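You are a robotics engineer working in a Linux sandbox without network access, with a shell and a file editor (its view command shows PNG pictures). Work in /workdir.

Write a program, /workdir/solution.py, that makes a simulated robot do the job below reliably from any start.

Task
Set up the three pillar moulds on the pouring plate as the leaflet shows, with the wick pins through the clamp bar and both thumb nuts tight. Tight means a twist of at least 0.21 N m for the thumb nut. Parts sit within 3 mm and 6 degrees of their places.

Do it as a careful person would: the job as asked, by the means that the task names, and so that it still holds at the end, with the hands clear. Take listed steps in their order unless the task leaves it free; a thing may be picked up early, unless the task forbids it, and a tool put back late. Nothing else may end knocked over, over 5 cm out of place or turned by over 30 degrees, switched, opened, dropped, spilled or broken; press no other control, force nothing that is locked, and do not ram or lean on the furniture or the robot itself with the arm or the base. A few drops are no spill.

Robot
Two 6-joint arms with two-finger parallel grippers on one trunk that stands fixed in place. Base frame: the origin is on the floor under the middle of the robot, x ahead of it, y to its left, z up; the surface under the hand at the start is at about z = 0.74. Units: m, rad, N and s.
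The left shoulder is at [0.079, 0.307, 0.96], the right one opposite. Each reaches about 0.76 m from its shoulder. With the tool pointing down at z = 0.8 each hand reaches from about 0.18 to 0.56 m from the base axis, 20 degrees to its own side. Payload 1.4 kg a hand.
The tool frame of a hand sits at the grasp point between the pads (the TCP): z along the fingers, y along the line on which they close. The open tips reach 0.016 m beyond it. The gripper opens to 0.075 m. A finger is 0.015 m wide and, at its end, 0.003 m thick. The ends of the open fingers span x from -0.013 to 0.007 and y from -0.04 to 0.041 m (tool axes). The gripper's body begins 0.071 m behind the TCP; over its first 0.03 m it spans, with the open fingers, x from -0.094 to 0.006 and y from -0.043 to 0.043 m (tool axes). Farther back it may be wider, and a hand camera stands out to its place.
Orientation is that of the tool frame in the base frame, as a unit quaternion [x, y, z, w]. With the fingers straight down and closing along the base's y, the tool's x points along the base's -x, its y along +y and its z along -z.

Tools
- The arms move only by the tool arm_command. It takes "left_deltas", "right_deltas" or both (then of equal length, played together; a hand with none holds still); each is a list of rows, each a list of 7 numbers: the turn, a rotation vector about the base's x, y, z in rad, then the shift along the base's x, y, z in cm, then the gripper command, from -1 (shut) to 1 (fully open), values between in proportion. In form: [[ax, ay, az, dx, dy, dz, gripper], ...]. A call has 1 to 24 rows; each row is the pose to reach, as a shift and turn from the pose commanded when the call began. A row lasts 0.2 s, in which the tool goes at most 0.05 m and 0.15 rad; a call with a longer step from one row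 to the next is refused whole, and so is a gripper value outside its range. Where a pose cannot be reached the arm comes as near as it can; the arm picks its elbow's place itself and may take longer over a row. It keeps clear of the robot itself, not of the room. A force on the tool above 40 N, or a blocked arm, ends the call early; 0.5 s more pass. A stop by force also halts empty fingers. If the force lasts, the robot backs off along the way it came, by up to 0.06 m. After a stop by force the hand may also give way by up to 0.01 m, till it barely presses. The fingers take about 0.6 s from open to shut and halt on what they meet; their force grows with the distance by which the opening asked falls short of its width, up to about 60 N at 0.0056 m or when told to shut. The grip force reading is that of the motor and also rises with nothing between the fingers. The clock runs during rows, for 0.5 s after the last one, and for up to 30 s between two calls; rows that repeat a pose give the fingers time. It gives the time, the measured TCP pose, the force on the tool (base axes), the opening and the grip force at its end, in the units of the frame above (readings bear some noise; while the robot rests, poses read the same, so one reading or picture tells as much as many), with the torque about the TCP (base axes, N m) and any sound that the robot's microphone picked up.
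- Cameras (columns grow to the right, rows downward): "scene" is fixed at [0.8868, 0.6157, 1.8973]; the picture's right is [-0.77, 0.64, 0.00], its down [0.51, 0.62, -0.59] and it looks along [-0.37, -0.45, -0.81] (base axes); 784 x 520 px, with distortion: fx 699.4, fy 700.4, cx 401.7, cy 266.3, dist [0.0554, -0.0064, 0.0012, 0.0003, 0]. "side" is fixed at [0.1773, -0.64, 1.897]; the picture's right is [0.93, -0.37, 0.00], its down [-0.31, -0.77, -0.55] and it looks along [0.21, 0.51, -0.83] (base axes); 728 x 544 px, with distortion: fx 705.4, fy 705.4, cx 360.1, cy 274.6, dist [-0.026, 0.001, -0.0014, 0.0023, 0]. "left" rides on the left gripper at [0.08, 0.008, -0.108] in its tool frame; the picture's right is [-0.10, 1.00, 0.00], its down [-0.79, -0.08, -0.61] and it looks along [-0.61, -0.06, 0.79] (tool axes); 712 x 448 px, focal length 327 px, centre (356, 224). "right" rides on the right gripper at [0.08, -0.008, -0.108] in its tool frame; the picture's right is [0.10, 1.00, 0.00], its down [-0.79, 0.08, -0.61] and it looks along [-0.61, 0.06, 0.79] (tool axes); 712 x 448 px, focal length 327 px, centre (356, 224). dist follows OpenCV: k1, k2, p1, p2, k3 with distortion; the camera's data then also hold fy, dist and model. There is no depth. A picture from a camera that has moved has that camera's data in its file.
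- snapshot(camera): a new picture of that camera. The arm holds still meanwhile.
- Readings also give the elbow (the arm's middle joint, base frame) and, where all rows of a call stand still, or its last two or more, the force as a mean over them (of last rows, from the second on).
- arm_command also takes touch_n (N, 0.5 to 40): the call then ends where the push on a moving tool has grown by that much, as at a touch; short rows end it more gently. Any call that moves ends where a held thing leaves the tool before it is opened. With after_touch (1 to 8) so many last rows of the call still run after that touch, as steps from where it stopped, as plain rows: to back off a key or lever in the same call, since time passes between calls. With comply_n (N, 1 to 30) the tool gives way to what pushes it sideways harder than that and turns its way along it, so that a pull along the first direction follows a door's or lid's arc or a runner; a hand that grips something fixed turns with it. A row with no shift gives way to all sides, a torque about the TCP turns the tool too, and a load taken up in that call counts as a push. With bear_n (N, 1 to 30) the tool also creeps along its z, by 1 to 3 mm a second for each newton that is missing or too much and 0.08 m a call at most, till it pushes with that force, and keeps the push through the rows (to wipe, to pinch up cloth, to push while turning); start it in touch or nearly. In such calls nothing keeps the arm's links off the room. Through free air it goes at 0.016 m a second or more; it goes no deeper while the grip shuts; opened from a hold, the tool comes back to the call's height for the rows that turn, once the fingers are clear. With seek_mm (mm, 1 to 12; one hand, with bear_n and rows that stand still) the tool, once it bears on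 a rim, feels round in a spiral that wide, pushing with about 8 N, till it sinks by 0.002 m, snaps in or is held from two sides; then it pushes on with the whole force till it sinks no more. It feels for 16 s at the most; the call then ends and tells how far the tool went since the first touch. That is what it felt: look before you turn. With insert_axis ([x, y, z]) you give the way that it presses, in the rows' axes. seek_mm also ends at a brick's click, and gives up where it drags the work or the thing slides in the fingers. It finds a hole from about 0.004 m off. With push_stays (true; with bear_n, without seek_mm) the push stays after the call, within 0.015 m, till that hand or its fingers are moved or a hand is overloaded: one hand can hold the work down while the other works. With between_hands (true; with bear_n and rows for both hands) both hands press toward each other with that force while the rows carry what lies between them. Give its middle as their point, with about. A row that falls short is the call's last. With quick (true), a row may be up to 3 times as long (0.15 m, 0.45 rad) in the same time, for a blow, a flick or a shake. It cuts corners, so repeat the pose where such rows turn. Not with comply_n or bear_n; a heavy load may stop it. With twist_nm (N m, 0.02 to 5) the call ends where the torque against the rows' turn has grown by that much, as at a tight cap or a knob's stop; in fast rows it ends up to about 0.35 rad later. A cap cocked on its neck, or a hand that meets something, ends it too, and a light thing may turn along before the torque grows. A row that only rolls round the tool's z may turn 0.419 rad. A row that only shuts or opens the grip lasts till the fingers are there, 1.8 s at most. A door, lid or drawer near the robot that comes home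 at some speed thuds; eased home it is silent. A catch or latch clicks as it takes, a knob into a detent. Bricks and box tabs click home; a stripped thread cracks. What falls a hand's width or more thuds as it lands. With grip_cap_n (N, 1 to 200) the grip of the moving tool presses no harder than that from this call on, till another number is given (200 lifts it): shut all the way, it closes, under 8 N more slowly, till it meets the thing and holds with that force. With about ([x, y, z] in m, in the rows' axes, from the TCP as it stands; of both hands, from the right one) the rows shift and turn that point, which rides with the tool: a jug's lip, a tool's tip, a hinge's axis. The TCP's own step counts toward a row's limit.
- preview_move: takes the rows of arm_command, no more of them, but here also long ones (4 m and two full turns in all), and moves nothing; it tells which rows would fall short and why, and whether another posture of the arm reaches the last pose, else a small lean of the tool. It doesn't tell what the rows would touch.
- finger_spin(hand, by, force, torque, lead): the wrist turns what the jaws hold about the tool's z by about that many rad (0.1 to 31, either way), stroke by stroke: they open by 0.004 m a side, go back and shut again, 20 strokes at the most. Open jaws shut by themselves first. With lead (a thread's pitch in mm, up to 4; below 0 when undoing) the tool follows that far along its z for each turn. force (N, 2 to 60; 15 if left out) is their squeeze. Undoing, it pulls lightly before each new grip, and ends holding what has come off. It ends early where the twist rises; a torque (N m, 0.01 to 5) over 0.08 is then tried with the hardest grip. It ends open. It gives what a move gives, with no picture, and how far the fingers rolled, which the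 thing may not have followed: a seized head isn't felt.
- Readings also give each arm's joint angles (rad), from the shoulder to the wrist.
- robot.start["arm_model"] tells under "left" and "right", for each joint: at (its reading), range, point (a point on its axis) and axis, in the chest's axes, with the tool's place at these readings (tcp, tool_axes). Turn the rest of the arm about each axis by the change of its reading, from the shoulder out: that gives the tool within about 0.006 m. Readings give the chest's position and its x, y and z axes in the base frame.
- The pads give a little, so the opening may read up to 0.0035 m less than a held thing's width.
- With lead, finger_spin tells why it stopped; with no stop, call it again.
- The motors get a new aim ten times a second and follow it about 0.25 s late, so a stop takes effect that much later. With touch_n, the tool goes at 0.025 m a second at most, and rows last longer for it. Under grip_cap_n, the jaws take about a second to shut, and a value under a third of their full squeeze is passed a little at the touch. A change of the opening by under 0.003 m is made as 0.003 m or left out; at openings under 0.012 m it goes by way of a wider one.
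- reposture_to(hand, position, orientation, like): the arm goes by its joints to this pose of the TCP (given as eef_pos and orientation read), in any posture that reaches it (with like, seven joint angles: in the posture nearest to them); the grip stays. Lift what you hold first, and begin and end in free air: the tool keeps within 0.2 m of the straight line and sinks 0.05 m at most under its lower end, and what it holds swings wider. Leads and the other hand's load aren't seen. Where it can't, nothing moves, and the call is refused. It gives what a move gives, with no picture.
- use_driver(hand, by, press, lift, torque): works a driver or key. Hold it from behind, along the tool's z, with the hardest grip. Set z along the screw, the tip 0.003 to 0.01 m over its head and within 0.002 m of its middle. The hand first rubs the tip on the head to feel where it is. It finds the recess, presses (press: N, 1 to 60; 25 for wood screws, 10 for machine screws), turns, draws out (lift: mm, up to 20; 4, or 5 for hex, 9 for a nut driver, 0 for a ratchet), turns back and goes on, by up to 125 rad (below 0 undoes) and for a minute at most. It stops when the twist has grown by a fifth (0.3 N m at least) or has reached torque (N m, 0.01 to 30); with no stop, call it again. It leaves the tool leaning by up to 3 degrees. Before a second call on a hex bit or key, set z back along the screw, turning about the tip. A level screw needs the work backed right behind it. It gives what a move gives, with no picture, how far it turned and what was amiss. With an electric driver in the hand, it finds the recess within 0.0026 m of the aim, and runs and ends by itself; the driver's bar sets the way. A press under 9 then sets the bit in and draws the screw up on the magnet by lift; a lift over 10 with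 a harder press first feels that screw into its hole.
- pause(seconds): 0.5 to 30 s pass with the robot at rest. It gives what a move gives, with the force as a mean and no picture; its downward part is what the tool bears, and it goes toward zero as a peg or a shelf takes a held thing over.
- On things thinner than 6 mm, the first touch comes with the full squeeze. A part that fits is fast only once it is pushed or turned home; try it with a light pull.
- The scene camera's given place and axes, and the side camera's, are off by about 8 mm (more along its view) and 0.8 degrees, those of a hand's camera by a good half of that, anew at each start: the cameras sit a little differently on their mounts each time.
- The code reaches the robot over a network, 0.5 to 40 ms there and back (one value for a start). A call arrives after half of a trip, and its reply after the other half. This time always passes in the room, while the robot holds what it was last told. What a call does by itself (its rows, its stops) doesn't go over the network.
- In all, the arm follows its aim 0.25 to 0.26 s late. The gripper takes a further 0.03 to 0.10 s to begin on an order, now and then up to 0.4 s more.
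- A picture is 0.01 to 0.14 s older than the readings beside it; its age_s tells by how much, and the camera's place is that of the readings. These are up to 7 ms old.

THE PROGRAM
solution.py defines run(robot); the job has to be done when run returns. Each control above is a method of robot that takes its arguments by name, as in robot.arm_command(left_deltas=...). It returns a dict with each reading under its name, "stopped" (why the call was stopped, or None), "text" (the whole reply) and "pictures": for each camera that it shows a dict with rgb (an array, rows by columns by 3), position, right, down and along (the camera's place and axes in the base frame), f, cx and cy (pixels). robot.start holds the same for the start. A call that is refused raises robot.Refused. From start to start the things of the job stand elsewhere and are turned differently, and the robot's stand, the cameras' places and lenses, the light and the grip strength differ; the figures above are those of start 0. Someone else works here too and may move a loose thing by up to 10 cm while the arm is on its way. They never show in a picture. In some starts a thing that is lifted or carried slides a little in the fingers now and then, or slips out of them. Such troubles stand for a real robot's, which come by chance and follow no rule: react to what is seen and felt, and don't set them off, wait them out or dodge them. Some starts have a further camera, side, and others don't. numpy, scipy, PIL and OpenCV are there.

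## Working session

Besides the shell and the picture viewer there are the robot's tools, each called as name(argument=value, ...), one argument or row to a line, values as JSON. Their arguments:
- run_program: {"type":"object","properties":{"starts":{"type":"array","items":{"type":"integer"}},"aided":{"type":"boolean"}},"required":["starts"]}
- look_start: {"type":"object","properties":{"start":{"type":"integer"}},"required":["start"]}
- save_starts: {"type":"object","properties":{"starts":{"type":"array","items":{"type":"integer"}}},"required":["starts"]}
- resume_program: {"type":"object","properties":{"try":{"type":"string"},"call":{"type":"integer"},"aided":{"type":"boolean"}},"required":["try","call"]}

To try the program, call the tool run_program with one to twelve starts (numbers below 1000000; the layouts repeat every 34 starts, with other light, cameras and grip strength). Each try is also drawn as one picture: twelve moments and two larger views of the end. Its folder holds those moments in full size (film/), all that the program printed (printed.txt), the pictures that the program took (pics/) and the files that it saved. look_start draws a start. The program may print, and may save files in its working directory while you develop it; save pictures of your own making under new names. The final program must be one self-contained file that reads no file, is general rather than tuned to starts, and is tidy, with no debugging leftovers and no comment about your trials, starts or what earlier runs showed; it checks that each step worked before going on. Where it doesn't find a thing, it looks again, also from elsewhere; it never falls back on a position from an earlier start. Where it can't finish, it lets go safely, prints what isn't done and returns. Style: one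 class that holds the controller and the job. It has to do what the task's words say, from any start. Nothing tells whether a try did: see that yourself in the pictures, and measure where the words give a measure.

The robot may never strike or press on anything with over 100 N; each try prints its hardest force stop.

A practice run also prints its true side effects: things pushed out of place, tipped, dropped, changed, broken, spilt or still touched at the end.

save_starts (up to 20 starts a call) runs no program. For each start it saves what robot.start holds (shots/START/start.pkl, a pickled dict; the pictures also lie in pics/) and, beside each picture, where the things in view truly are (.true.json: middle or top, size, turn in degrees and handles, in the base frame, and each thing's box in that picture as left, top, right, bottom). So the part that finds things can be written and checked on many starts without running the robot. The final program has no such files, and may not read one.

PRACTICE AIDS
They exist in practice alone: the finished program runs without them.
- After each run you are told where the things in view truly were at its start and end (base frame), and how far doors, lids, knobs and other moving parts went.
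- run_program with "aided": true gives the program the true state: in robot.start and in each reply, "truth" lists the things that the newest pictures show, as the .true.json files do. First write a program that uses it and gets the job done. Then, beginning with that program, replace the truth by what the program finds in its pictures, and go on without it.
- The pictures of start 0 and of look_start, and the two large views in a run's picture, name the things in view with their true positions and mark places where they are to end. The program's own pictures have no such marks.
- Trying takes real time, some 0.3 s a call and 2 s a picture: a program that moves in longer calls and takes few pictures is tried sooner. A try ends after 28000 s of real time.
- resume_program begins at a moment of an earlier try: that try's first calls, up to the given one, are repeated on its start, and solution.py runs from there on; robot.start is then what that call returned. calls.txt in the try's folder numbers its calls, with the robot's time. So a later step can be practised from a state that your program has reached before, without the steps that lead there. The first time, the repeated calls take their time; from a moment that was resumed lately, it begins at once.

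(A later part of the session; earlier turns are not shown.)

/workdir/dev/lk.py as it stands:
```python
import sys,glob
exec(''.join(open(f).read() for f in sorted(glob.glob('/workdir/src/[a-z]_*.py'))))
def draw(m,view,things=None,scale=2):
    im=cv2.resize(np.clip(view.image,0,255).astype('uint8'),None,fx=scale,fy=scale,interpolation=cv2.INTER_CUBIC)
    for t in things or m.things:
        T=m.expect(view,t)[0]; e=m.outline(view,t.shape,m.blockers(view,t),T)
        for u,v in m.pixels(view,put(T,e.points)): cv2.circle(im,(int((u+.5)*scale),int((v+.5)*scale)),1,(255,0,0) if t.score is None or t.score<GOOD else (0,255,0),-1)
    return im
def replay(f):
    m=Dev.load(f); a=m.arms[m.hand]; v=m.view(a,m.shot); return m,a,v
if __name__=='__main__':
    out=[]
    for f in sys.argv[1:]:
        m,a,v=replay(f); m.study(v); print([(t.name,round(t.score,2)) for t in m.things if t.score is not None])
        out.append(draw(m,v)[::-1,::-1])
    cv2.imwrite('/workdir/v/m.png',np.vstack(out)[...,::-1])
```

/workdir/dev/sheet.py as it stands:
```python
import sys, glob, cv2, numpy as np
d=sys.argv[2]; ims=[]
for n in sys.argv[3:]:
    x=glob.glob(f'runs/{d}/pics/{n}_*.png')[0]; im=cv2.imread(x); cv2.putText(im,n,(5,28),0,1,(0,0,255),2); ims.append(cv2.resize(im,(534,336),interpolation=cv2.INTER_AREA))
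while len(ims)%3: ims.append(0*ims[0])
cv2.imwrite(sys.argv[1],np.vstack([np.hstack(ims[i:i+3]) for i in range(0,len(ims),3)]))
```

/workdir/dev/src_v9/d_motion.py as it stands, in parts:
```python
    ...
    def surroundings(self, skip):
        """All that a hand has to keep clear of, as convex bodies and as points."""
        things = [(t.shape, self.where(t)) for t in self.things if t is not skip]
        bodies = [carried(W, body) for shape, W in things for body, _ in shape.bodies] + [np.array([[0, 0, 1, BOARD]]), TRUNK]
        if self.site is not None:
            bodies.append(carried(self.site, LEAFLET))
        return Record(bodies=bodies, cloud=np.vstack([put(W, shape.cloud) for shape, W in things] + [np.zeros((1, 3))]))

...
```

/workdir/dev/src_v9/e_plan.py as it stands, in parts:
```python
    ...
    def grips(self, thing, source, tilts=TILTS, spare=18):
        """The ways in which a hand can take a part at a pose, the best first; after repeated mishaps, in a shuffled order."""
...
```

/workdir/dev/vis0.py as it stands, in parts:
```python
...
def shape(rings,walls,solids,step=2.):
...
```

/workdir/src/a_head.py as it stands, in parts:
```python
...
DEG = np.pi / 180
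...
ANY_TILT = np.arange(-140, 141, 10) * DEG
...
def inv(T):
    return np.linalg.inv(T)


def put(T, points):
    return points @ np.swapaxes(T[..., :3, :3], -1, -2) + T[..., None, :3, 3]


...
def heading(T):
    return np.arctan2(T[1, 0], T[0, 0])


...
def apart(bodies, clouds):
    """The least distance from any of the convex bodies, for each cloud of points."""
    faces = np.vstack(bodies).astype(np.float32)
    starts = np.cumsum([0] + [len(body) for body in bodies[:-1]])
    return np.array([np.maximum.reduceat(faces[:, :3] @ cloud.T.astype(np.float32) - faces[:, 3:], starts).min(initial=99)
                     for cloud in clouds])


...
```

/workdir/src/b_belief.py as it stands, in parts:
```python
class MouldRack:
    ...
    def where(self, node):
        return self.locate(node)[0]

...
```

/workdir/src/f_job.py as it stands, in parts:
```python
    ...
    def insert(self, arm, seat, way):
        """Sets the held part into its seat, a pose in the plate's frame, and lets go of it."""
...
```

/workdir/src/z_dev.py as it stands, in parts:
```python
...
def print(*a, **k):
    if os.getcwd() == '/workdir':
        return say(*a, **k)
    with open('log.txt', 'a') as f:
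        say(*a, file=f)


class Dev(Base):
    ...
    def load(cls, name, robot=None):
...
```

```bash
cd /workdir && cat src/d_motion.py
```

```text
    # ---- Moving ----

    def command(self, arm, aims, **options):
        """One call with commanded poses as its rows. Returns whether the arm got through them all."""
        steps = gap(arm.aim, aims)
        rows = np.c_[steps[:, 3:], steps[:, :3] / 10, np.full(len(steps), 2 * arm.grip / OPEN - 1)]
        self.reply = self.robot.arm_command(**{arm.hand + '_deltas': rows.tolist()}, **options)
        stop = self.reply['stopped'] or ''
        short = any('reach' in key for key in self.reply)
        arm.aim, arm.adrift = aims[-1], arm.adrift or short
        for each in self.arms.values():
            self.read(each)
            if stop:
                each.aim, each.adrift = each.reading, True
        for each in self.arms.values():
            if each.load is not None and (each.opening < .6 * each.held or each is arm and 'left the tool' in stop and not self.holds(arm)):
                thing, each.load = each.load, None
                self.forget(thing)
                self.shaken = True
                raise RuntimeError(f'the {thing.name} slipped out of the fingers')
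        require(not stop or 'torque grew' in stop, f'the {arm.hand} arm was stopped')
        return not stop and not short

    def holds(self, arm):
        self.study(self.view(arm, self.picture(arm)))
        return seen(arm.load)

    def play(self, arm, aims, **options):
        """Plays commanded poses, in as many rows and calls as they take."""
        rows, last = [], arm.aim
        for aim in aims:
            step = gap(last, aim)
            count = 1 + int(max(np.linalg.norm(step[:3]) / 48, np.linalg.norm(step[3:]) / .145) / (3 if 'quick' in options else 1))
            rows += [moved(last, step * (i + 1) / count) for i in range(count)]
            last = aim
        return all(self.command(arm, chunk, **options) for chunk in np.array_split(np.array(rows), (len(rows) + 23) // 24))

    def drive(self, arm, path, free=True, wrench=np.zeros(6), **options):
        """Leads the joints along a path, with each command ahead of its joint by the joint's friction.

        free: nothing is touched on the way, so that what is missing at the end tells of the arm's lag.
        wrench: the force and torque (N, N mm) that the tool is to exert at the end.
        """
        commands, sense, last = [], np.zeros(6), arm.q
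        extra = wrench @ self.forward(arm, path[-1])[1] / 1000 / STIFFNESS
        for i, q in enumerate(path):
            sense = np.where(np.abs(q - last) > 7e-4, np.sign(q - last), sense)
            commands.append(q + arm.sag + sense * arm.friction + extra * min(1, (i + 1) / min(len(path), 4)))
            last = q
        aims = self.forward(arm, np.clip(commands + commands[-1:] * (len(path) > 2), *arm.limits))[0]
        done = self.play(arm, aims, **options)
        if done and free:
            arm.sag = np.clip(arm.sag + .35 * (last - arm.q), -.06, .06)
            arm.friction = np.clip(arm.friction + .06 * sense * (last - arm.q), FRICTION / 3, FRICTION * 2)
        return done

    def glide(self, arm, T, pace=15, **options):
        """Moves the tool straight to the true pose T, by so many mm a row."""
        now = self.where(arm.tool)
        step = gap(now, T)
        count = 1 + int(max(np.linalg.norm(step[:3]) / pace, np.linalg.norm(step[3:]) / .08))
        path, leeway = self.joints_for(arm, np.array([moved(now, step * (i + 1) / count) for i in range(count)]), arm.q)
        return leeway[-1].min() > .01 and self.drive(arm, path, **options)

    def settle(self, arm, T, points, across, up=2.):
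        """Brings the tool to T, so that the given points of the tool frame are off by less than across and up."""
        for attempt in range(14):
            off = put(self.where(arm.tool), points) - put(T, points)
            if max(np.linalg.norm(off[:, :2], axis=1).max() / across, np.abs(off[:, 2]).max() / up) < 1 + attempt / 8:
                return True
            if not self.glide(arm, T):
                break
        return False

    def press(self, arm, T, point, force, rock=0.):
        """Leans on a point of the tool frame straight down with a force, and rocks it round the vertical, as the tool is held at T."""
        pivot, push = pose(put(T, point[None])[0]), np.array([0, 0, -force])
        yaws = rock * np.array([0, 0, 0, 0] + ([1, 1, 1, 0, -1, -1, -1, 0] * 2 if rock else []))
        path = self.joints_for(arm, np.array([pivot @ pose(yaw=yaw) @ inv(pivot) @ T for yaw in yaws]), arm.q)[0]
        return self.drive(arm, path, free=False, wrench=np.r_[push, np.cross(T[:3, :3] @ point, push)])

    def jaws(self, arm, opening, **options):
        arm.grip = min(opening, OPEN)
        self.play(arm, [arm.aim] * 2, **options)

    def surroundings(self, skip):
        """All that a hand has to keep clear of, as convex bodies and as points."""
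        things = [(t.shape, self.where(t)) for t in self.things if t is not skip]
        bodies = [carried(W, body) for shape, W in things for body, _ in shape.bodies] + [np.array([[0, 0, 1, BOARD]]), TRUNK]
        if self.site is not None:
            bodies.append(carried(self.site, LEAFLET))
        return Record(bodies=bodies, cloud=np.vstack([put(W, shape.cloud) for shape, W in things] + [np.zeros((1, 3))]))

    @staticmethod
    def room(poses, opening, load, around):
        """How far a hand and its load stay from the surroundings at each tool pose."""
        hand = gripper(round(opening))
        bodies, cloud = [faces + [0, 0, 0, 3 * (i > 3)] for i, faces in enumerate(hand.faces)], hand.cloud
        if load is not None:
            bodies += [carried(load.T, body) for body, _ in load.shape.bodies]
            cloud = np.vstack([cloud, put(load.T, load.shape.cloud)])
        middle, reach = (cloud.max(0) + cloud.min(0)) / 2, np.ptp(cloud, axis=0) / 2 + 35
        near = (points[(np.abs(points - middle) < reach).all(1)] for points in (put(inv(T), around.cloud) for T in poses))
        return np.minimum(apart(bodies, near), apart(around.bodies, (put(T, cloud) for T in poses)))

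    def lane(self, arm, goal, around):
        """The curve of joint angles that keeps a held part low and over bare board, where a fall does it the least harm."""
        load = arm.load
        first, last = self.true_pose(arm, np.array([arm.q, goal])) @ load.T
        ends = np.array([first[:3, 3], last[:3, 3]])

        def carrying(points):
            far = np.linalg.norm(points[:, None] - ends, axis=2)
            share = far[:, :1] / far.sum(1, keepdims=True)
            return twist(np.c_[points, share * gap(first, last)[3:]]) @ pose(turn=first[:3, :3]) @ inv(load.T), share

        grid = put(self.site, np.mgrid[-360:361:20, -180:61:20, 28:189:20].reshape(3, -1).T)
        detour = np.linalg.norm(grid[:, None, :2] - ends[:, :2], axis=2).sum(1) - np.linalg.norm(ends[0] - ends[1])
        points = np.vstack([ends, grid[detour < 160]])
        poses, share = carrying(points)
        able = self.joints_for(arm, poses, arm.q + share * (goal - arm.q))[1].min(1) > .03
        room = np.zeros(len(points))
        room[able] = self.room(poses[able], arm.opening, load, around)
        harm = sum(~self.vacant(points, load.shape.width / 2 + margin) for margin in (0, 12, 30))
        harm += np.abs(put(inv(self.site), points)[:, 1] + 70) > 80
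        cost = (1 + ((points[:, 2] - BOARD) / 50) ** 2) * (1 + harm) + 2e4 * np.exp(-np.maximum(room, 0) / 2.5)
        tree = KDTree(points)
        onward, nodes = dijkstra(tree.sparse_distance_matrix(tree, 36).multiply(cost), indices=1, return_predecessors=True)[1], [0]
        while onward[nodes[-1]] >= 0:
            nodes.append(onward[nodes[-1]])
        points = np.vstack([points[nodes], ends[1]])
        steps = np.linalg.norm(np.diff(points, axis=0), axis=1)
        poses, share = carrying(gaussian_filter1d(resample(points, steps, np.arange(-30, steps.sum() + 35, 5) / steps.sum()), 2, 0)[::2])
        return self.joints_for(arm, poses, arm.q + share * (goal - arm.q))[0]

    def curves(self, arm, goal, around):
        """Curves of joint angles to the goal, each with the room it needs and its pace: the lane for a load, then ever higher arches."""
        if arm.load is not None:
            yield self.lane(arm, goal, around), 11, 18
        ends, s = np.array([arm.q, goal]), np.linspace(0, 1, 41)[:, None]
        weights, poses = [1, 3, 3, 1] * s ** np.arange(4) * (1 - s) ** np.arange(3, -1, -1), self.true_pose(arm, ends)
        folded = np.c_[ends[:, :1], np.tile([-.1, 1.4, 1.3], (2, 1)), ends[:, 4:]]
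        raised = self.joints_for(arm, shifted(poses @ pose([0, 0, -20]), [0, 0, 60]), ends)[0]
        for up in (.28 * (folded - ends), raised - ends):
            for first, second in sorted(np.ndindex(6, 6), key=lambda pair: sum(pair) + max(pair)):
                yield np.clip(weights @ [arm.q, arm.q + first * up[0], goal + second * up[1], goal], *arm.limits), 20, 26

    def route(self, arm, goal):
        """The joint angles, row by row, of the first curve that leads clear of all things to the goal."""
        around, best = self.surroundings(arm.load), (-np.inf, None)
        around.bodies += [carried(self.where(self.other(arm).tool), faces + [0, 0, 0, 20]) for faces in gripper(OPEN).faces]
        for curve, margin, pace in self.curves(arm, goal, around):
            poses = self.true_pose(arm, curve)
            steps = np.linalg.norm(gap(poses[:-1], poses[1:]) * [1, 1, 1, 300, 300, 300], axis=1)
            length = np.r_[0, np.cumsum(steps)]
            room = self.room(poses, max(arm.grip, arm.opening), arm.load, around)
            need = np.minimum(margin, np.minimum(room[0] + .15 * length, room[-1] + .15 * (length[-1] - length)) - 2)
            spare = (room - need).min() if room.min() > min(3, room[0] - .5, room[-1] - .5) else -np.inf
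            if spare > best[0]:
                t = np.linspace(0, 1, 4 + int(length[-1] / pace))[1:]
                best = spare, resample(curve, steps, t * t * (3 - 2 * t))
            if spare > 0:
                break
        return best[1]

    def anchor(self, arm):
        """Commands an arm to where it is, since a stop or a row that fell short leaves its commanded pose unknown."""
        aim = arm.reading
        self.reply = self.robot.reposture_to(hand=arm.hand, position=(aim[:3, 3] / 1000).tolist(),
                                             orientation=Rotation.from_matrix(aim[:3, :3]).as_quat().tolist(),
                                             like=self.reply[arm.hand + '_joint angles'])
        self.read(arm)
        arm.aim, arm.adrift, arm.sag = aim, False, np.zeros(6)

    def travel(self, arm, goal):
        """Takes an arm through free air to joint angles."""
        if arm.adrift:
            self.anchor(arm)
        path = self.route(arm, goal)
        return path is not None and self.drive(arm, path)

    def reach(self, arm, T):
        """Takes the tool through free air to the true pose T, with the other arm out of the way."""
        self.park(self.other(arm))
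        goal, leeway = self.joints_for(arm, T)
        return leeway.min() > .01 and self.travel(arm, goal)

    def park(self, arm):
        goal = np.array([-.7, -.1, 1.7, 1.35, 1.57, 0])
        return np.abs(arm.q - goal).max() < .1 or self.travel(arm, goal)
```

```bash
cd /workdir && cat dev/mk.sh; cat dev/x22.py; ls runs/071_start164 | head -30; cat dev/g18.py | head -40; ls runs/071_start164/pics | tail -5
```

```text
#!/bin/bash
# usage: mk.sh experiment-file
cd /workdir; cat src/[a-y]_*.py src/z_dev.py $1 > solution.py; python3 -c "import ast;ast.parse(open('/workdir/solution.py').read())"


class Hook(Dev):
    def mount(self, name, x, what):
        if what not in self.fake:
            return super().mount(name, x, what)
        self.fake.remove(what)
        way = SEATS[kind(name)]
        under = [t for t in self.things if t.placed and t.shape.soft and abs(t.T[0, 3] - x) < 5]
        seat = under[0].T @ pose([0, 0, 12]) if way.height == 24 else pose([x, 0, way.height + 2 * (name == 'thumb nut')])
        thing = self.loose(name)[0]
        self.reset(thing, seat, self.plate, spread(.2, .05, .05, .5))
        thing.placed = what
        print('FAKED', what)

    def advance(self):
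        super().advance()
        self.shaken = self.always and len(self.done) > 2

    def check_rack(self):
        print('CHECK', [t.placed for t in self.exposed()])
        super().check_rack()


def run(robot):
    m = Hook.start(robot)
    k = 0
    m.always = bool(k)
    m.fake = [['hexagon seal at the hexagon pocket', 'round tube at the round pocket', 'collar on the right stud', ],
              ['wick pin at the round pocket', 'clamp bar on', 'collar on the left stud', 'thumb nut on the right stud']][k]
    print('MODE', k)
    m.go()
calls.txt
ck_120.pkl
ck_146.pkl
ck_171.pkl
ck_191.pkl
ck_212.pkl
ck_246.pkl
ck_276.pkl
ck_29.pkl
ck_51.pkl
film
film.png
log.txt
pics
printed.txt
solution.py
tr_289.pkl
tr_321.pkl
tr_61.pkl
tr_96.pkl
truth.txt
import sys,re; sys.path.insert(0,'/workdir/dev')
from lk import *
fs=sorted(glob.glob('/workdir/runs/057_start116/lk_*'))+sorted(glob.glob('/workdir/runs/056_start116/lk_*'))+sorted(glob.glob('/workdir/runs/051_start7[0-3]/lk_*'))
out=[]
for f in fs[int(sys.argv[1])::2]:
    m,a,v=replay(f); log=[l for l in open(os.path.dirname(f)+'/log.txt') if l.startswith(f'  look {m.calls} ')]
    if not log: continue
    old=re.findall(r' ([a-z]{3})(\d\.\d\d)',log[0]); things=list(m.things); C0=m.where(a.camera); p0=m.where(a.tool); t0=time.process_time(); ok=Base.study(m,v)
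    new=[(t.name[0]+t.name.split()[-1][:2],t.score) for t in things if t.score is not None]
    out.append(dict(f=f,old=[(n,float(s)) for n,s in old],new=new,ok=ok,okold='UNAL' not in log[0],move=gap(p0,m.where(a.tool))[:3],t=time.process_time()-t0))
pickle.dump(out,open(f'/workdir/dev/cmp{sys.argv[1]}.pkl','wb'))
360_left.png
362_left.json
362_left.png
364_left.json
364_left.png
```

```bash
cd /workdir && cat dev/lk.py | head -20; cat runs/071_start164/truth.txt | cut -c1-200 | tail -25; cat > dev/g19.py <<'E'
import sys; sys.path.insert(0,'/workdir/dev')
from lk import *
m=Dev.load('/workdir/runs/071_start164/tr_321.pkl')
np.set_printoptions(precision=1,suppress=True)
for t in m.things: print(t.name,t.placed,m.where(t)[:3,3],m.where(t)[:3,2], (inv(m.site)@m.where(t))[:3,3])
print('site',m.site[:3,3],heading(m.site)/DEG)
t=[t for t in m.things if t.name=='round tube'][0]
print(len(m.grips(t,m.where(t))), len(m.grips(t,m.where(t),ANY_TILT,9)))
E
OMP_NUM_THREADS=1 python3 dev/g19.py
```

```text
import sys,glob
exec(''.join(open(f).read() for f in sorted(glob.glob('/workdir/src/[a-z]_*.py'))))
def draw(m,view,things=None,scale=2):
    im=cv2.resize(np.clip(view.image,0,255).astype('uint8'),None,fx=scale,fy=scale,interpolation=cv2.INTER_CUBIC)
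    for t in things or m.things:
        T=m.expect(view,t)[0]; e=m.outline(view,t.shape,m.blockers(view,t),T)
        for u,v in m.pixels(view,put(T,e.points)): cv2.circle(im,(int((u+.5)*scale),int((v+.5)*scale)),1,(255,0,0) if t.score is None or t.score<GOOD else (0,255,0),-1)
    return im
def replay(f):
    m=Dev.load(f); a=m.arms[m.hand]; v=m.view(a,m.shot); return m,a,v
if __name__=='__main__':
    out=[]
    for f in sys.argv[1:]:
        m,a,v=replay(f); m.study(v); print([(t.name,round(t.score,2)) for t in m.things if t.score is not None])
        out.append(draw(m,v)[::-1,::-1])
    cv2.imwrite('/workdir/v/m.png',np.vstack(out)[...,::-1])
61 [('plate', [0.508, 0.08, 0.822], 0), ('hexagon seal', [0.448, 0.31, 0.761], 0), ('wick pin', [0.548, 0.4, 0.805], 0), ('hexagon tube', [0.348, -0.15, 0.793], 0), ('round seal', [0.507, 0.08, 0.773]
96 [('plate', [0.508, 0.08, 0.822], 0), ('hexagon seal', [0.36, 0.298, 0.761], 0), ('wick pin', [0.548, 0.4, 0.805], 0), ('hexagon tube', [0.348, -0.15, 0.793], 0), ('round seal', [0.507, 0.08, 0.773]
289 [('plate', [0.508, 0.08, 0.822], 0), ('hexagon seal', [0.508, 0.158, 0.773], 0), ('wick pin', [0.508, 0.002, 0.829], 0), ('hexagon tube', [0.508, 0.158, 0.817], 0), ('round seal', [0.507, 0.08, 0.
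321 [('plate', [0.508, 0.08, 0.822], 0), ('hexagon seal', [0.508, 0.158, 0.773], 0), ('wick pin', [0.508, 0.002, 0.829], 0), ('hexagon tube', [0.508, 0.158, 0.817], 0), ('round seal', [0.507, 0.08, 0.
321 [('plate', [0.508, 0.08, 0.822], 0), ('hexagon seal', [0.508, 0.158, 0.773], 0), ('wick pin', [0.508, 0.002, 0.829], 0), ('hexagon tube', [0.508, 0.158, 0.817], 0), ('round seal', [0.507, 0.08, 0.
321 [('plate', [0.508, 0.08, 0.822], 0), ('hexagon seal', [0.508, 0.158, 0.773], 0), ('wick pin', [0.508, 0.002, 0.829], 0), ('hexagon tube', [0.508, 0.158, 0.817], 0), ('round seal', [0.507, 0.08, 0.
321 [('plate', [0.508, 0.08, 0.822], 0), ('hexagon seal', [0.508, 0.158, 0.773], 0), ('wick pin', [0.508, 0.002, 0.829], 0), ('hexagon tube', [0.508, 0.158, 0.817], 0), ('round seal', [0.507, 0.08, 0.
321 [('plate', [0.508, 0.08, 0.822], 0), ('hexagon seal', [0.508, 0.158, 0.773], 0), ('wick pin', [0.508, 0.002, 0.829], 0), ('hexagon tube', [0.508, 0.158, 0.817], 0), ('round seal', [0.507, 0.08, 0.
321 [('plate', [0.508, 0.08, 0.822], 0), ('hexagon seal', [0.508, 0.158, 0.773], 0), ('wick pin', [0.508, 0.002, 0.829], 0), ('hexagon tube', [0.508, 0.158, 0.817], 0), ('round seal', [0.507, 0.08, 0.
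plate None [500.5  77.5 751.1] [ 0. -0.  1.] [-3.   0.8  0.1]
clamp bar None [408.4  76.3 751.1] [0. 0. 1.] [ -1.3 -91.3   0.1]
wick pin wick pin at the round pocket [500.5  77.5 775.3] [ 0. -0.  1.] [-3.   0.8 24.3]
round seal round seal at the round pocket [500.   77.4 763.3] [ 0. -0.  1.] [-2.9  0.3 12.3]
wick pin wick pin at the hexagon pocket [500.5 156.1 775.2] [ 0. -0.  1.] [-81.6   0.3  24.2]
wick pin wick pin at the square pocket [501.3  -0.2 775.1] [ 0. -0.  1.] [74.7  2.  24.1]
square seal square seal at the square pocket [500.7  -0.2 763.2] [0. 0. 1.] [74.7  1.5 12.2]
square tube square tube at the square pocket [500.7   0.1 775.1] [ 0. -0.  1.] [74.4  1.5 24.1]
thumb nut None [ 546.2 -243.1  751.1] [ 0. -0.  1.] [317.3  48.3   0.1]
thumb nut None [ 476.1 -243.2  751. ] [ 0. -0.  1.] [317.8 -21.7  -0. ]
collar None [ 341.2 -243.5  751. ] [0. 0. 1.] [ 318.9 -156.6    0. ]
collar None [ 405.8 -243.3  751.1] [-0.  0.  1.] [318.3 -92.    0.1]
hexagon tube hexagon tube at the hexagon pocket [500.4 156.1 775.1] [0. 0. 1.] [-81.6   0.2  24.1]
hexagon seal hexagon seal at the hexagon pocket [500.6 155.7 763.2] [0. 0. 1.] [-81.2   0.5  12.2]
round tube None [526.7 144.9 761. ] [-0.   1.  -0.2] [-70.6  26.7  10. ]
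site [499.7  74.5 751. ] -90.32554687998771
0 0
```

```bash
cd /workdir && sed -n 215,463p src/c_vision.py
```

```text
            return np.zeros((6, 6))
        if thing.parent is None or thing.parent is self.plate:
            return self.resting(1, 1, thing.T)
        A = adjoint(inv(thing.T) @ pose(PAD))
        return A @ np.diag(np.square([1, .2, 1, .2 * DEG, 1.5 * DEG, .3 * DEG])) @ A.T

    def study(self, view):
        """Measures every thing near the camera, the most prominent first. Returns whether the picture fits as a whole."""
        eye, load = self.where(view.arm.camera)[:3, 3], view.arm.load
        if load is not None and load.shape.soft:
            load.shape = squeezed(self.kit[load.name], (view.arm.opening + .6) / load.shape.width)
        for thing in self.things:
            thing.score, thing.distance = None, np.linalg.norm(self.where(thing)[:3, 3] - eye)
        near = sorted((t for t in self.things if t.distance < 330 + 2 * t.shape.radius), key=lambda t: t.distance / t.shape.radius)
        standing = [t for t in near if t.parent is None or t.parent is self.plate]
        if standing and not self.align(view, standing):
            return False
        for thing in near:
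            thing.score = self.measure(view, thing)
        scores = [t.score for t in standing if t.score is not None]
        if len(scores) > 1 and np.percentile(scores, 70) < GOOD * .9:
            return False
        for thing in near:
            if thing.parent is None and thing is not self.plate and thing.score is not None:
                thing.trust += .4 * (thing.score - thing.trust)
                if thing.score < GOOD / 2 and thing.name not in self.strayed:
                    self.forget(thing)
        return True

    def tinted(self, view, name, T):
        """Whether the picture has a part's colour where the part would be."""
        uv = self.pixels(view, put(T, self.kit[name].tone))
        uv = uv[self.inside(view, uv)].astype(int)
        if not len(uv):
            return False
        hue, saturation, _ = cv2.cvtColor(np.median(view.image[uv[:, 1], uv[:, 0]], 0)[None, None] / 255, cv2.COLOR_RGB2HSV)[0, 0]
        if name not in HUES:
            return saturation < .45
        return saturation > .3 and abs((hue - HUES[name] + 180) % 360 - 180) < 22

    def picture(self, arm):
        return self.robot.snapshot(camera=arm.hand)['pictures'][arm.hand]

    def look(self, arm):
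        """Takes and studies a picture; where it fits badly, another one, with less trust in the hand's and the plate's pose."""
        for again in (True, False):
            view = self.view(arm, self.picture(arm))
            if not arm.mounted and arm.opening > OPEN - 2:
                arm.mounted = self.see_fingers(view)
            view.aligned = self.study(view)
            if view.aligned or not again:
                return view
            self.P[arm.tool.block, arm.tool.block] += spread(6, 6, 1.5, 1.5)
            if self.plate is not None and self.plate.parent is None:
                self.P[self.plate.block, self.plate.block] += spread(4, 0, 0, 2)
            self.play(arm, [arm.aim])

    # ---- Finding ----

    def leads(self, view, name, spots, rests, anywhere):
        """The most promising poses of a kind of part within 30 mm of the spots, in any of some poses of rest."""
        shape, hands, back = self.kit[name], self.blockers(view)[-2:], inv(self.where(view.arm.camera))
        grid, leads = np.mgrid[-30:31:3, -30:31:3, :1].reshape(3, -1).T, []
        for spot in spots:
            shifts = twist(np.c_[grid, 0 * grid][anywhere | self.vacant(spot + grid)])
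            for rest in rests if len(shifts) else ():
                W = shifted(rest, spot)
                edge = self.outline(view, shape, hands, back @ W)
                if edge.share > .3 and edge.weights.sum() > 12:
                    rates = self.rate(view, edge, back @ shifts @ W)
                    leads.append((rates.max(), shifts[rates.argmax()] @ W))
        best, count = [], 24 if anywhere else 8
        for _, W in sorted(leads, key=lambda lead: -lead[0])[:5 * count]:
            if sum(np.linalg.norm((W - other)[:3, 3]) < 15 for other in best) < count / 4 and self.tinted(view, name, back @ W):
                best.append(W)
        return best[:count]

    def scan(self, view, name, spots, yaws):
        """Fits of a kind of part that stands on the board near one of the spots."""
        camera, J = self.locate(view.arm.camera)
        trace, finds = partial(self.outline, view, self.kit[name], self.blockers(view)), []
        for W in self.leads(view, name, spots, [pose(yaw=yaw) for yaw in yaws], False):
            T = inv(camera) @ W
            G = adjoint(inv(T)) @ J
            S = self.resting(2.5, np.ptp(yaws[:2]) / DEG / 2) + G @ self.P @ G.T * np.outer(*2 * [[0, 0, 1, 1, 1, 0]])
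            fit = self.hunt(view, trace, T, S)
            if fit.score > min(.51, .82 * view.arm.clarity) and fit.share > (.35 if name == 'plate' else .5) and fit.size > 12:
                finds.append(Record(name=name, fit=fit, merit=fit.score, seen=T @ twist(fit.x),
                                    W=upright(W @ twist(fit.x)), S=self.resting(3, 3)))
        return finds

    def scan_fallen(self, view, name, spots):
        """Fits of a kind of part that has fallen over or onto something, made of edges that no known thing explains."""
        shape, back, known = self.kit[name], inv(self.where(view.arm.camera)), np.zeros_like(view.grain)
        for thing in self.things:
            T = back @ self.where(thing)
            edge = self.outline(view, thing.shape, self.blockers(view, thing), T)
            for uv, grain in zip(self.pixels(view, put(T, edge.points)), edge.grain):
                cv2.circle(known, uv.round().astype(int).tolist(), 2, grain.tolist(), -1)
        view = Record(**{**vars(view), 'grain': view.grain - .7 * known * np.maximum((known * view.grain).sum(2, keepdims=True), 0)})
        rests = [lying(shape, yaw, lean, np.pi / 2 if lean > 1 else self.dice.uniform(0, 2 * np.pi))
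                 for lean in shape.leans for yaw in np.arange(0, 360, 10 if shape.sides or lean % np.pi else 360) * DEG]
        trace, finds, A = partial(self.outline, view, shape, self.blockers(view)), [], adjoint(pose(shape.middle))
        for W in self.leads(view, name, spots, rests, True):
            T = back @ W
            ray = np.r_[inv(T)[:3, 3] - shape.middle, 0, 0, 0] / 20
            fit = self.hunt(view, trace, T, A @ spread(2.5, 2.5, 6, 10 * bool(shape.sides)) @ A.T + np.outer(ray, ray))
            W, T = W @ twist(fit.x), T @ twist(fit.x)
            if fit.score > .8 * view.arm.clarity and fit.share > .5 and fit.size > 12 and put(W, shape.cloud)[:, 2].min() > BOARD - 12:
                edge = trace(T)
                u, v = self.pixels(view, put(T, edge.points)).round().astype(int).T
                fresh = 1 - np.maximum((known[v, u] * edge.grain).sum(1), 0).mean()
                at_rim = (np.abs(put(inv(self.site) @ W, shape.middle)[0, :2] - BOARD_MIDDLE) > BOARD_HALF - 15).any()
                S = A @ spread(4, 4, 12, 10 * bool(shape.sides)) @ A.T + np.outer(ray, ray)
                finds.append(Record(name=name, merit=fit.score * fresh * (1 - .25 * at_rim), W=W, S=S @ inv(np.eye(6) + fit.H @ S / 100)))
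        return [find for find in finds if find.merit > .68 * view.arm.clarity]

    def shows(self, thing):
        """Whether a thing shows clearly from two more sides."""
        scores = []
        for turns in ((-1, -.6), (.6, 1)):
            if min(scores, default=1) > GOOD and self.peer(put(self.where(thing), thing.shape.middle)[0], turns) and thing.score:
                scores.append(thing.score)
        return bool(scores) and np.mean(scores) > SURE - FAINT * thing.shape.soft and min(scores) > GOOD

    def confirm(self, finds):
        """Takes the best few of some doubtful fits as things, if a closer look bears them out."""
        tried = []
        for find in sorted(finds, key=lambda f: -f.merit):
            middle = put(find.W, self.kit[find.name].middle)[0]
            if find.name in self.missing() and len(tried) < 4 and all(np.linalg.norm(middle - other) > 15 for other in tried):
                tried.append(middle)
                thing = self.add_thing(find.name, find.W, find.S)
                if not self.shows(thing):
                    self.things = [t for t in self.things if t is not thing]

    def vacant(self, points, margin=8, skip=None):
        """Whether points lie clear of the known things' footprints."""
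        free = np.ones(len(points), bool)
        for thing in self.things:
            if thing.parent is None and thing is not skip:
                sides = ConvexHull(put(self.where(thing), thing.shape.cloud)[:, :2]).equations
                free &= (points[:, :2] @ sides[:, :2].T + sides[:, 2]).max(1) > margin
        return free

    def missing(self):
        return [name for name, count in NEEDED.items() if sum(t.name == name for t in self.things) < count]

    def adopt(self, view, finds):
        """Takes the best of the fits as the things that are missing."""
        for find in sorted(finds, key=lambda f: -f.fit.score):
            W = self.where(view.arm.camera) @ find.seen
            if find.name in self.missing() and self.vacant(W[None, :3, 3])[0]:
                T, G, _ = self.expect(view, self.add_thing(find.name, upright(W), self.resting(30, 20)))
                find.fit.pull = find.fit.H @ gap(np.eye(4), inv(T) @ find.seen)
                self.accept(G, find.fit, .4)

    def peer(self, point, turns=(-.5, 0, .5), hands=HANDS):
        """Looks at a point of the board from above all things, with the hand that gets there best."""
        options = []
        for arm in (self.arms[hand] for hand in hands):
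            out = np.arctan2(*(point - arm.points[0])[1::-1])
            for tilt in np.arange(0, 51, 10) * DEG:
                poses = np.array([pose(point, pointing(tilt, out + turn)) @ pose([10, 0, -200 / np.cos(tilt)]) for turn in turns])
                options += [(cost + 2 * tilt, arm, T) for cost, T in zip(self.strain(arm, poses), poses) if cost < np.inf]
        for _, arm, T in sorted(options, key=lambda option: option[0])[:4]:
            arm.grip = OPEN if arm.load is None else arm.grip
            if self.reach(arm, T):
                return self.look(arm)
        return None

    def find_plate(self, askew=12):
        """Searches for the plate, which lies across the robot's way give or take so many degrees."""
        def fits(point, spots):
            view = self.peer(point, hands=HANDS[:1])
            yaws = np.add.outer([-90, 90], np.arange(-askew, askew + 1, 3)) * DEG
            return view, [find for way in yaws if view for find in self.scan(view, 'plate', point + spots, way)]

        for x, y in ((460, 170), (460, 310), (460, 30), (580, 170), (380, 170), (580, 310), (580, 30)):
            finds = fits(np.array([x, y, BOARD]), np.mgrid[-60:121:60, -120:121:60, :1].reshape(3, -1).T)[1]
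            if finds:
                self.adopt(*fits(max(finds, key=lambda find: find.merit).W[:3, 3], np.zeros((1, 3))))
            if 'plate' not in self.missing():
                return self.things[-1]
        raise RuntimeError('the pouring plate is not to be seen')

    def find_plate_again(self):
        if self.peer(self.where(self.plate)[:3, 3]) and (self.plate.score or 0) < SURE + FAINT:
            rack = [t for t in self.things if t is self.plate or t.parent is self.plate]
            self.things = [t for t in self.things if not any(t is part for part in rack)]
            try:
                self.plate = self.find_plate(30)
            finally:
                self.things += [t for t in rack if t.parent is not None or t is self.plate]
            for thing in rack:
                thing.parent = thing.parent and self.plate
        self.plate.astray = False

    def in_sight(self, view, points):
        """Which points of the base frame a picture shows, well inside its frame and not too far off."""
        camera = self.where(view.arm.camera)
        seen = put(inv(camera), points)
        shown = (seen[:, 2] > 20) & self.inside(view, self.pixels(view, seen), 22) & (np.linalg.norm(seen, axis=1) < 400)
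        for shape, U in self.blockers(view):
            shown &= ~hidden(shape, put(inv(U), seen), inv(U)[:3, 3])
        return shown

    def search(self, view, spots, fallen):
        """Searches a picture near the spots for the missing parts. Where any is found, every kind gets a trial, and the best wins."""
        def standing(names, spots):
            return [find for name in names for find in self.scan(view, name, spots, self.headings(name))]

        finds = standing(self.missing(), spots[spots[:, 2] < BOARD + 1])
        finds += standing(list(NEEDED)[1:], np.unique([[*find.W[:2, 3].round(-1), BOARD] for find in finds], axis=0))
        finds = [find for find in finds
                 if not any(other.merit > find.merit and np.linalg.norm((other.W - find.W)[:3, 3]) < 15 for other in finds)]
        self.adopt(view, [find for find in finds if find.merit > .96 * view.arm.clarity])
        self.confirm([find for find in finds if self.vacant(find.W[None, :3, 3])[0]]
                     + [find for name in self.missing() if fallen for find in self.scan_fallen(view, name, spots)])

    def find(self, near, fallen=True):
        """Searches the board and the top of the rack for the loose parts that are missing, from the point near outward.

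        A loose part that has lately shown badly may be a mistake for a missing one, so it is searched for as well.
        """
        tiles = put(self.site, np.mgrid[-360:361:60, -210:91:60, :1].reshape(3, -1).T) * [1, 1, 0] + [0, 0, BOARD]
        top = 121 if 'clamp bar on' in self.done else 26
        tiles = np.vstack([tiles, put(self.where(self.plate), line([-170, 0, top], [170, 0, top], 48)[:, :3])])
        for turns in ((-.5, 0, .5), (-1.3, -1, 1, 1.3)):
            unseen, point = np.ones(len(tiles), bool), np.r_[near[:2], BOARD]
            if self.missing():
                self.things = [t for t in self.things if t.trust > .85 or t.parent is not None]
            while self.missing() and unseen.any():
                view = self.peer(point, turns + self.dice.uniform(-.2, .2, 1))
                if view and view.aligned:
                    shown = self.in_sight(view, tiles + [0, 0, 20])
                    self.search(view, tiles[shown], fallen)
                    unseen &= ~shown
                unseen &= np.linalg.norm(tiles - point, axis=1) > 45
                costs = np.linalg.norm(tiles - point, axis=1) + .5 * np.linalg.norm(tiles - near, axis=1)
                first = tiles[np.where(unseen, costs, np.inf).argmin()]
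                point = tiles[unseen & (np.linalg.norm(tiles - first, axis=1) < 130)].mean(0) if unseen.any() else point
                unseen &= (tiles != first).any(1) | (np.linalg.norm(first - point) < 45)
            fallen = True

    def headings(self, name):
        sides = self.kit[name].sides
        count = 45 if name == 'clamp bar' else 24 // sides if sides else 1
        return heading(self.site) + np.arange(count) * 2 * np.pi / max(sides, 1) / count
```

```bash
cd /workdir && python3 dev/sheet.py v/s.png runs/071_start164 311 313 315 321 && grep -o "('round tube', \[[^]]*\], [0-9]*)" runs/071_start164/truth.txt | uniq
```

```text
Traceback (most recent call last):
  File "/workdir/dev/sheet.py", line 4, in <module>
    x=glob.glob(f'runs/{d}/pics/{n}_*.png')[0]; im=cv2.imread(x); cv2.putText(im,n,(5,28),0,1,(0,0,255),2); ims.append(cv2.resize(im,(534,336),interpolation=cv2.INTER_AREA))
      ~~~~~~~~~~~~~~~~~~~~~~~~~~~~~~~~~~~~~^^^
IndexError: list index out of range
```

```bash
cd /workdir && python3 dev/sheet.py v/s.png 071_start164 311 313 315 321; grep -o "('round tube', \[[^]]*\], [0-9]*)" runs/071_start164/truth.txt | uniq; grep -n -i "round tube" runs/071_start164/log.txt | head -20 | cut -c1-160
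```

```text
('round tube', [0.548, -0.15, 0.793], 0)
30:  finds [('round tube', 0.7, [540.0, -153.0]), ('square tube', 0.69, [441.0, -153.0]), ('thumb nut', 0.68, [545.0, -243.0]), ('thumb nut', 0.65, [475.0, -243
45:   cmp round tube [ 541.  -153.3  793.5] [-7.  -3.3  0.5] -88.0 -90.0 tilt 0 rel [230.1  39.5  42. ]
217:STEP 10 round tube at the round pocket
218:FAKED round tube at the round pocket
227:CHECK ['round tube at the round pocket', 'square tube at the square pocket', 'hexagon tube at the hexagon pocket']
234:  FORGET round tube [500.  77. 775.] 0.25536983735026314
242:  fallen [('round tube', 0.58, [-114.0, 12.0, 16.0], 90), ('round tube', 0.51, [-114.0, -23.0, 24.0], 90), ('round tube', 0.49, [-101.0, 40.0, 49.0], 46), (
245:  confirmed round tube 102
246:   cmp round tube [522.9 188.2 758.6] [-25.1 338.2 -34.4] -179.2 -90.0 tilt 0 rel [230.2  38.8  42. ]
251:STEP 10 round tube at the round pocket
252: TROUBLE 321 601.3 RuntimeError('the round tube is out of reach')
253:STEP 10 round tube at the round pocket
254: TROUBLE 321 601.3 RuntimeError('the round tube is out of reach')
255:STEP 10 round tube at the round pocket
256: TROUBLE 321 601.3 RuntimeError('the round tube is out of reach')
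257:STEP 10 round tube at the round pocket
258: TROUBLE 321 601.3 RuntimeError('the round tube is out of reach')
259:STEP 10 round tube at the round pocket
260: TROUBLE 321 601.3 RuntimeError('the round tube is out of reach')
261:STEP 10 round tube at the round pocketTraceback (most recent call last):
  File "/workdir/dev/sheet.py", line 4, in <module>
    x=glob.glob(f'runs/{d}/pics/{n}_*.png')[0]; im=cv2.imread(x); cv2.putText(im,n,(5,28),0,1,(0,0,255),2); ims.append(cv2.resize(im,(534,336),interpolation=cv2.INTER_AREA))
      ~~~~~~~~~~~~~~~~~~~~~~~~~~~~~~~~~~~~~^^^
IndexError: list index out of range
```

View /workdir/v/s.png

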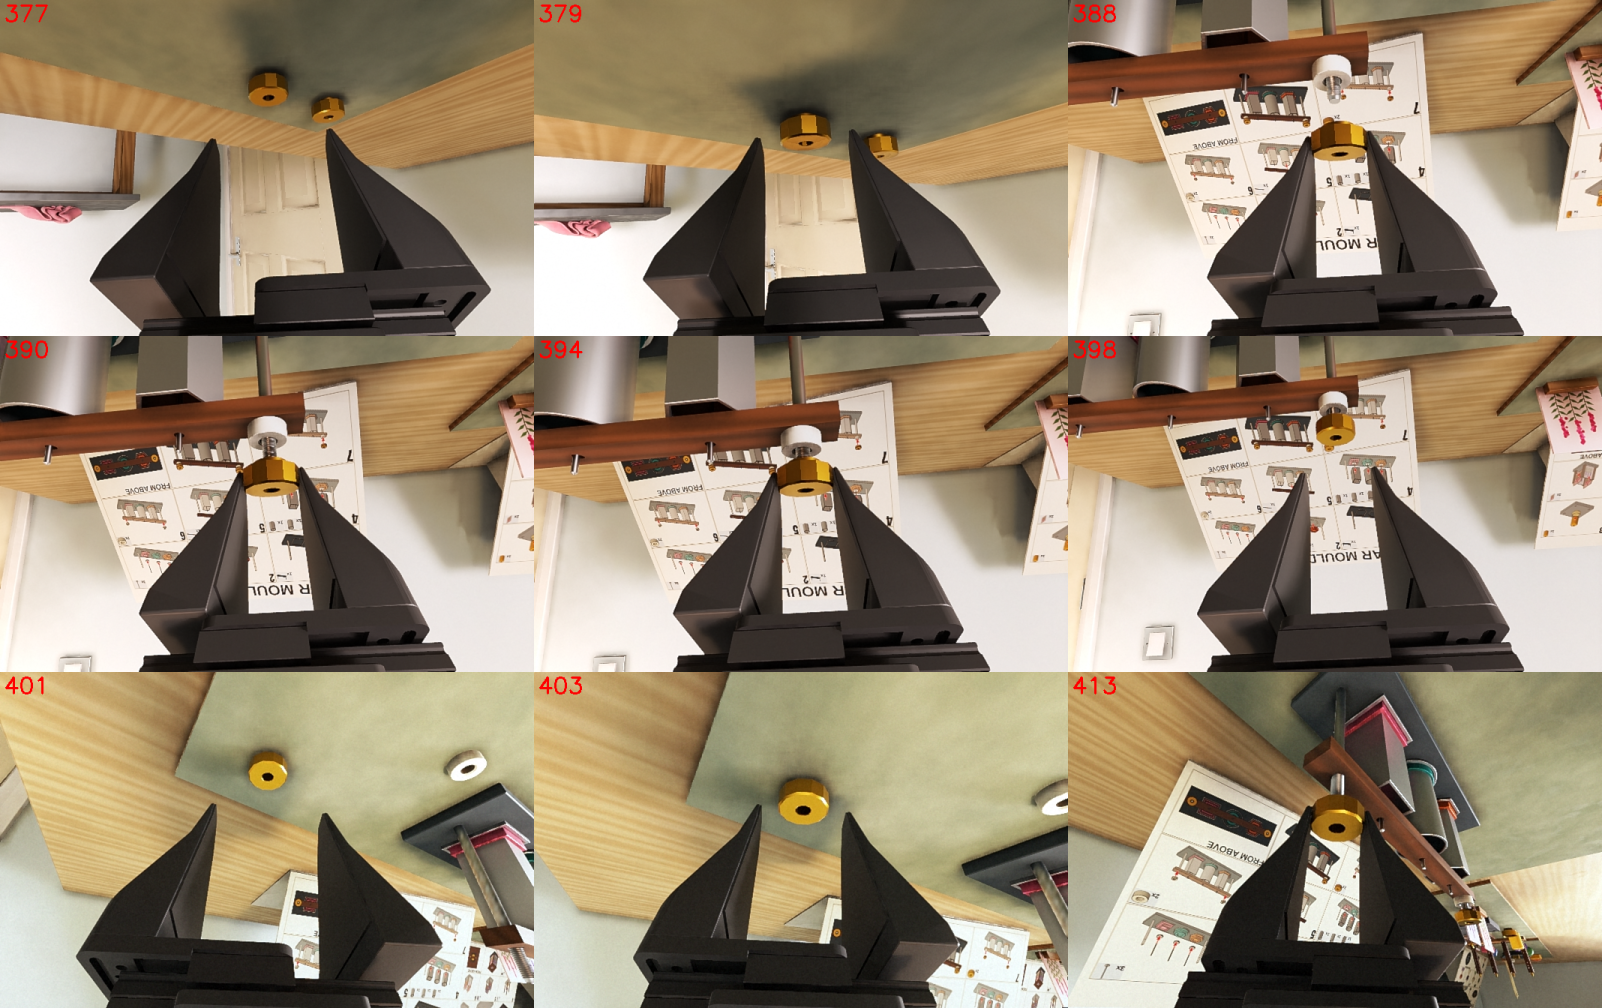

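```bash
cd /workdir && python3 dev/sheet.py v/s.png 071_start164 312 314 316 322 2>&1 | tail -1; ls runs/071_start164/pics | grep png | sed -n '/^3[0-2]/p' | tr '\n' ' '
```

```text
IndexError: list index out of range
301_right.png 312_right.png 316_right.png 322_left.png 324_left.png 
```

```bash
cd /workdir && ls runs/071_start164/pics | grep png | tail -22 | tr '\n' ' '; python3 dev/sheet.py v/s.png 071_start164 $(ls runs/071_start164/pics | grep png | tail -6 | cut -d_ -f1)
```

```text
295_right.png 299_right.png 301_right.png 312_right.png 316_right.png 322_left.png 324_left.png 330_left.png 332_left.png 338_left.png 341_left.png 343_left.png 345_left.png 347_left.png 349_left.png 351_left.png 354_left.png 356_left.png 358_left.png 360_left.png 362_left.png 364_left.png 
```

View /workdir/v/s.png

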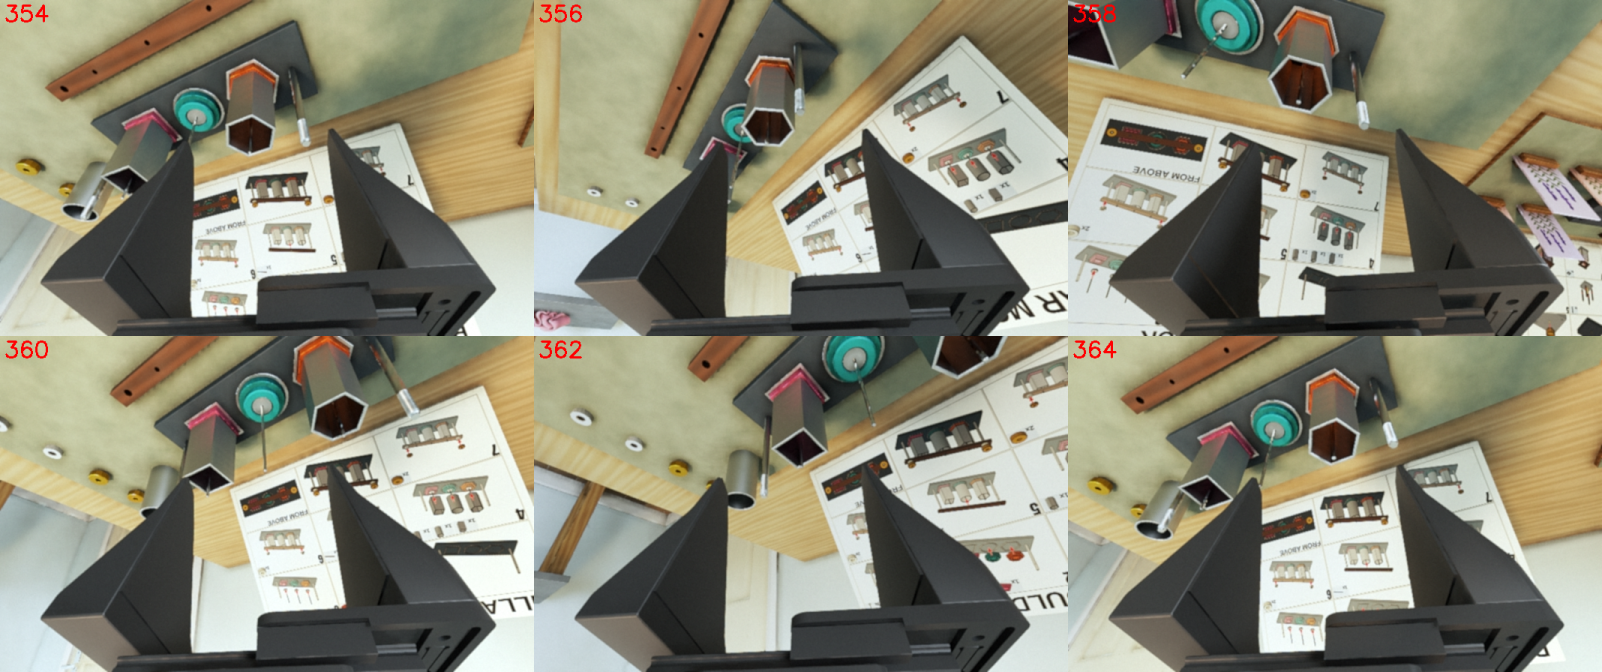

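```bash
cd /workdir && grep -n "def apart" -A10 src/a_head.py; grep -n "def forget" -A12 src/*.py; cat dev/ed.py; cp -r src dev/src_v10
```

```text
313:def apart(bodies, clouds):
314-    """The least distance from any of the convex bodies, for each cloud of points."""
315-    faces = np.vstack(bodies).astype(np.float32)
316-    starts = np.cumsum([0] + [len(body) for body in bodies[:-1]])
317-    return np.array([np.maximum.reduceat(faces[:, :3] @ cloud.T.astype(np.float32) - faces[:, 3:], starts).min(initial=99)
318-                     for cloud in clouds])
319-
320-
321-def carried(T, faces):
322-    """The faces of a body that has been moved to the pose T."""
323-    normals = faces[:, :3] @ T[:3, :3].T
src/b_belief.py:30:    def forget(self, thing):
src/b_belief.py-31-        """Marks a thing that has left its place to be searched for."""
src/b_belief.py-32-        W = self.where(thing)
src/b_belief.py-33-        if thing is self.plate:
src/b_belief.py-34-            self.reset(thing, upright(W), None, self.resting(10, 5))
src/b_belief.py-35-            thing.astray = True
src/b_belief.py-36-        else:
src/b_belief.py-37-            self.things = [t for t in self.things if t is not thing]
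src/b_belief.py-38-            self.lost.append(W[:3, 3])
src/b_belief.py-39-        self.strayed.add(thing.name)
src/b_belief.py-40-
src/b_belief.py-41-    @staticmethod
src/b_belief.py-42-    def resting(across, turn, T=np.eye(4)):
--
src/z_dev.py:65:    def forget(self, thing):
src/z_dev.py-66-        print('  FORGET', thing.name, self.where(thing)[:3, 3].round(), thing.score)
src/z_dev.py-67-        super().forget(thing)
src/z_dev.py-68-
src/z_dev.py-69-    def compare(self, things=None):
src/z_dev.py-70-        for t in things or self.things:
src/z_dev.py-71-            W = self.where(t)
src/z_dev.py-72-            c = put(W, t.shape.middle)[0]
src/z_dev.py-73-            cands = [x for x in self.now if NM(x['name']) == t.name]
src/z_dev.py-74-            if cands:
src/z_dev.py-75-                x = min(cands, key=lambda x: np.linalg.norm(1000 * np.array(x['centre']) - c))
src/z_dev.py-76-                pl = [p for p in self.now if NM(p['name']) == 'plate']
src/z_dev.py-77-                rel = pl and put(inv(pose([*(1000 * np.array(pl[0]['centre'][:2])), BOARD], yaw=heading(self.where(self.plate)))), 1000 * np.array([x['centre']]))[0].round(1)
def sub(f,a,b):
    p='/workdir/src/'+f; s=open(p).read(); assert s.count(a)==1,(f,a,s.count(a)); open(p,'w').write(s.replace(a,b))
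```

```bash
cd /workdir && cat > dev/g20.py <<'E'
import sys; sys.path.insert(0,'/workdir/dev')
from lk import *
np.set_printoptions(precision=1,suppress=True)
fs=sorted(glob.glob('/workdir/runs/0[4-7]*/tr_*.pkl')); n=0; seenk=set()
print(len(fs))
for f in fs:
    try: m=Dev.load(f)
    except Exception as e: continue
    for t in m.things:
        if t.parent is None and t is not m.plate and m.site is not None:
            try:
                W=m.where(t); d=apart(m.surroundings(t).bodies,[put(W,t.shape.cloud)])[0]
            except Exception as e: continue
            k=(f.split('/')[3],t.name,round(d))
            if (d<-5 or W[2,2]<.9) and k not in seenk:
                seenk.add(k); print(f[14:],t.name,W[:3,3],'tilt',round(np.arccos(W[2,2])/DEG),'depth',round(float(d),1))
E
OMP_NUM_THREADS=1 python3 dev/g20.py | tail -70
```

```text
213
047_start12/tr_51.pkl wick pin [427.1 -84.  751. ] tilt 0 depth -6.4
048_start11/tr_1191.pkl hexagon tube [559.1 216.2 767.4] tilt 90 depth -29.4
048_start11/tr_955.pkl hexagon tube [558.8 216.9 767.5] tilt 90 depth -29.7
048_start12/tr_428.pkl wick pin [275.4 251.4 748.7] tilt 84 depth -14.3
048_start13/tr_268.pkl wick pin [487.    1.8 759.1] tilt 81 depth -3.8
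048_start13/tr_295.pkl wick pin [365.3 231.8 767.1] tilt 90 depth -5.3
048_start13/tr_312.pkl wick pin [494.3  -4.3 746.9] tilt 87 depth -16.1
048_start19/tr_245.pkl wick pin [241.7 561.7 746. ] tilt 85 depth -16.9
048_start19/tr_458.pkl wick pin [508.9 214.9 765.4] tilt 93 depth -4.6
048_start20/tr_277.pkl hexagon tube [389.1 141.2 776.7] tilt 76 depth 2.2
048_start26/tr_378.pkl round tube [469.4 175.6 790.5] tilt 100 depth 0.2
048_start26/tr_378.pkl wick pin [290.2 566.  742.1] tilt 99 depth -25.8
048_start29/tr_346.pkl hexagon tube [502.2 283.8 776.8] tilt 98 depth -25.4
048_start29/tr_346.pkl wick pin [ 332.8 -194.2  753.9] tilt 92 depth -9.2
048_start30/tr_260.pkl wick pin [ 315.2 -128.4  751.7] tilt 89 depth -11.3
048_start4/tr_173.pkl wick pin [431.8 281.9 762.4] tilt 88 depth -0.6
049_start55/tr_215.pkl wick pin [414.  197.3 776.1] tilt 96 depth 0.3
071_start164/tr_321.pkl round tube [526.7 144.9 761. ] tilt 102 depth -32.2
```

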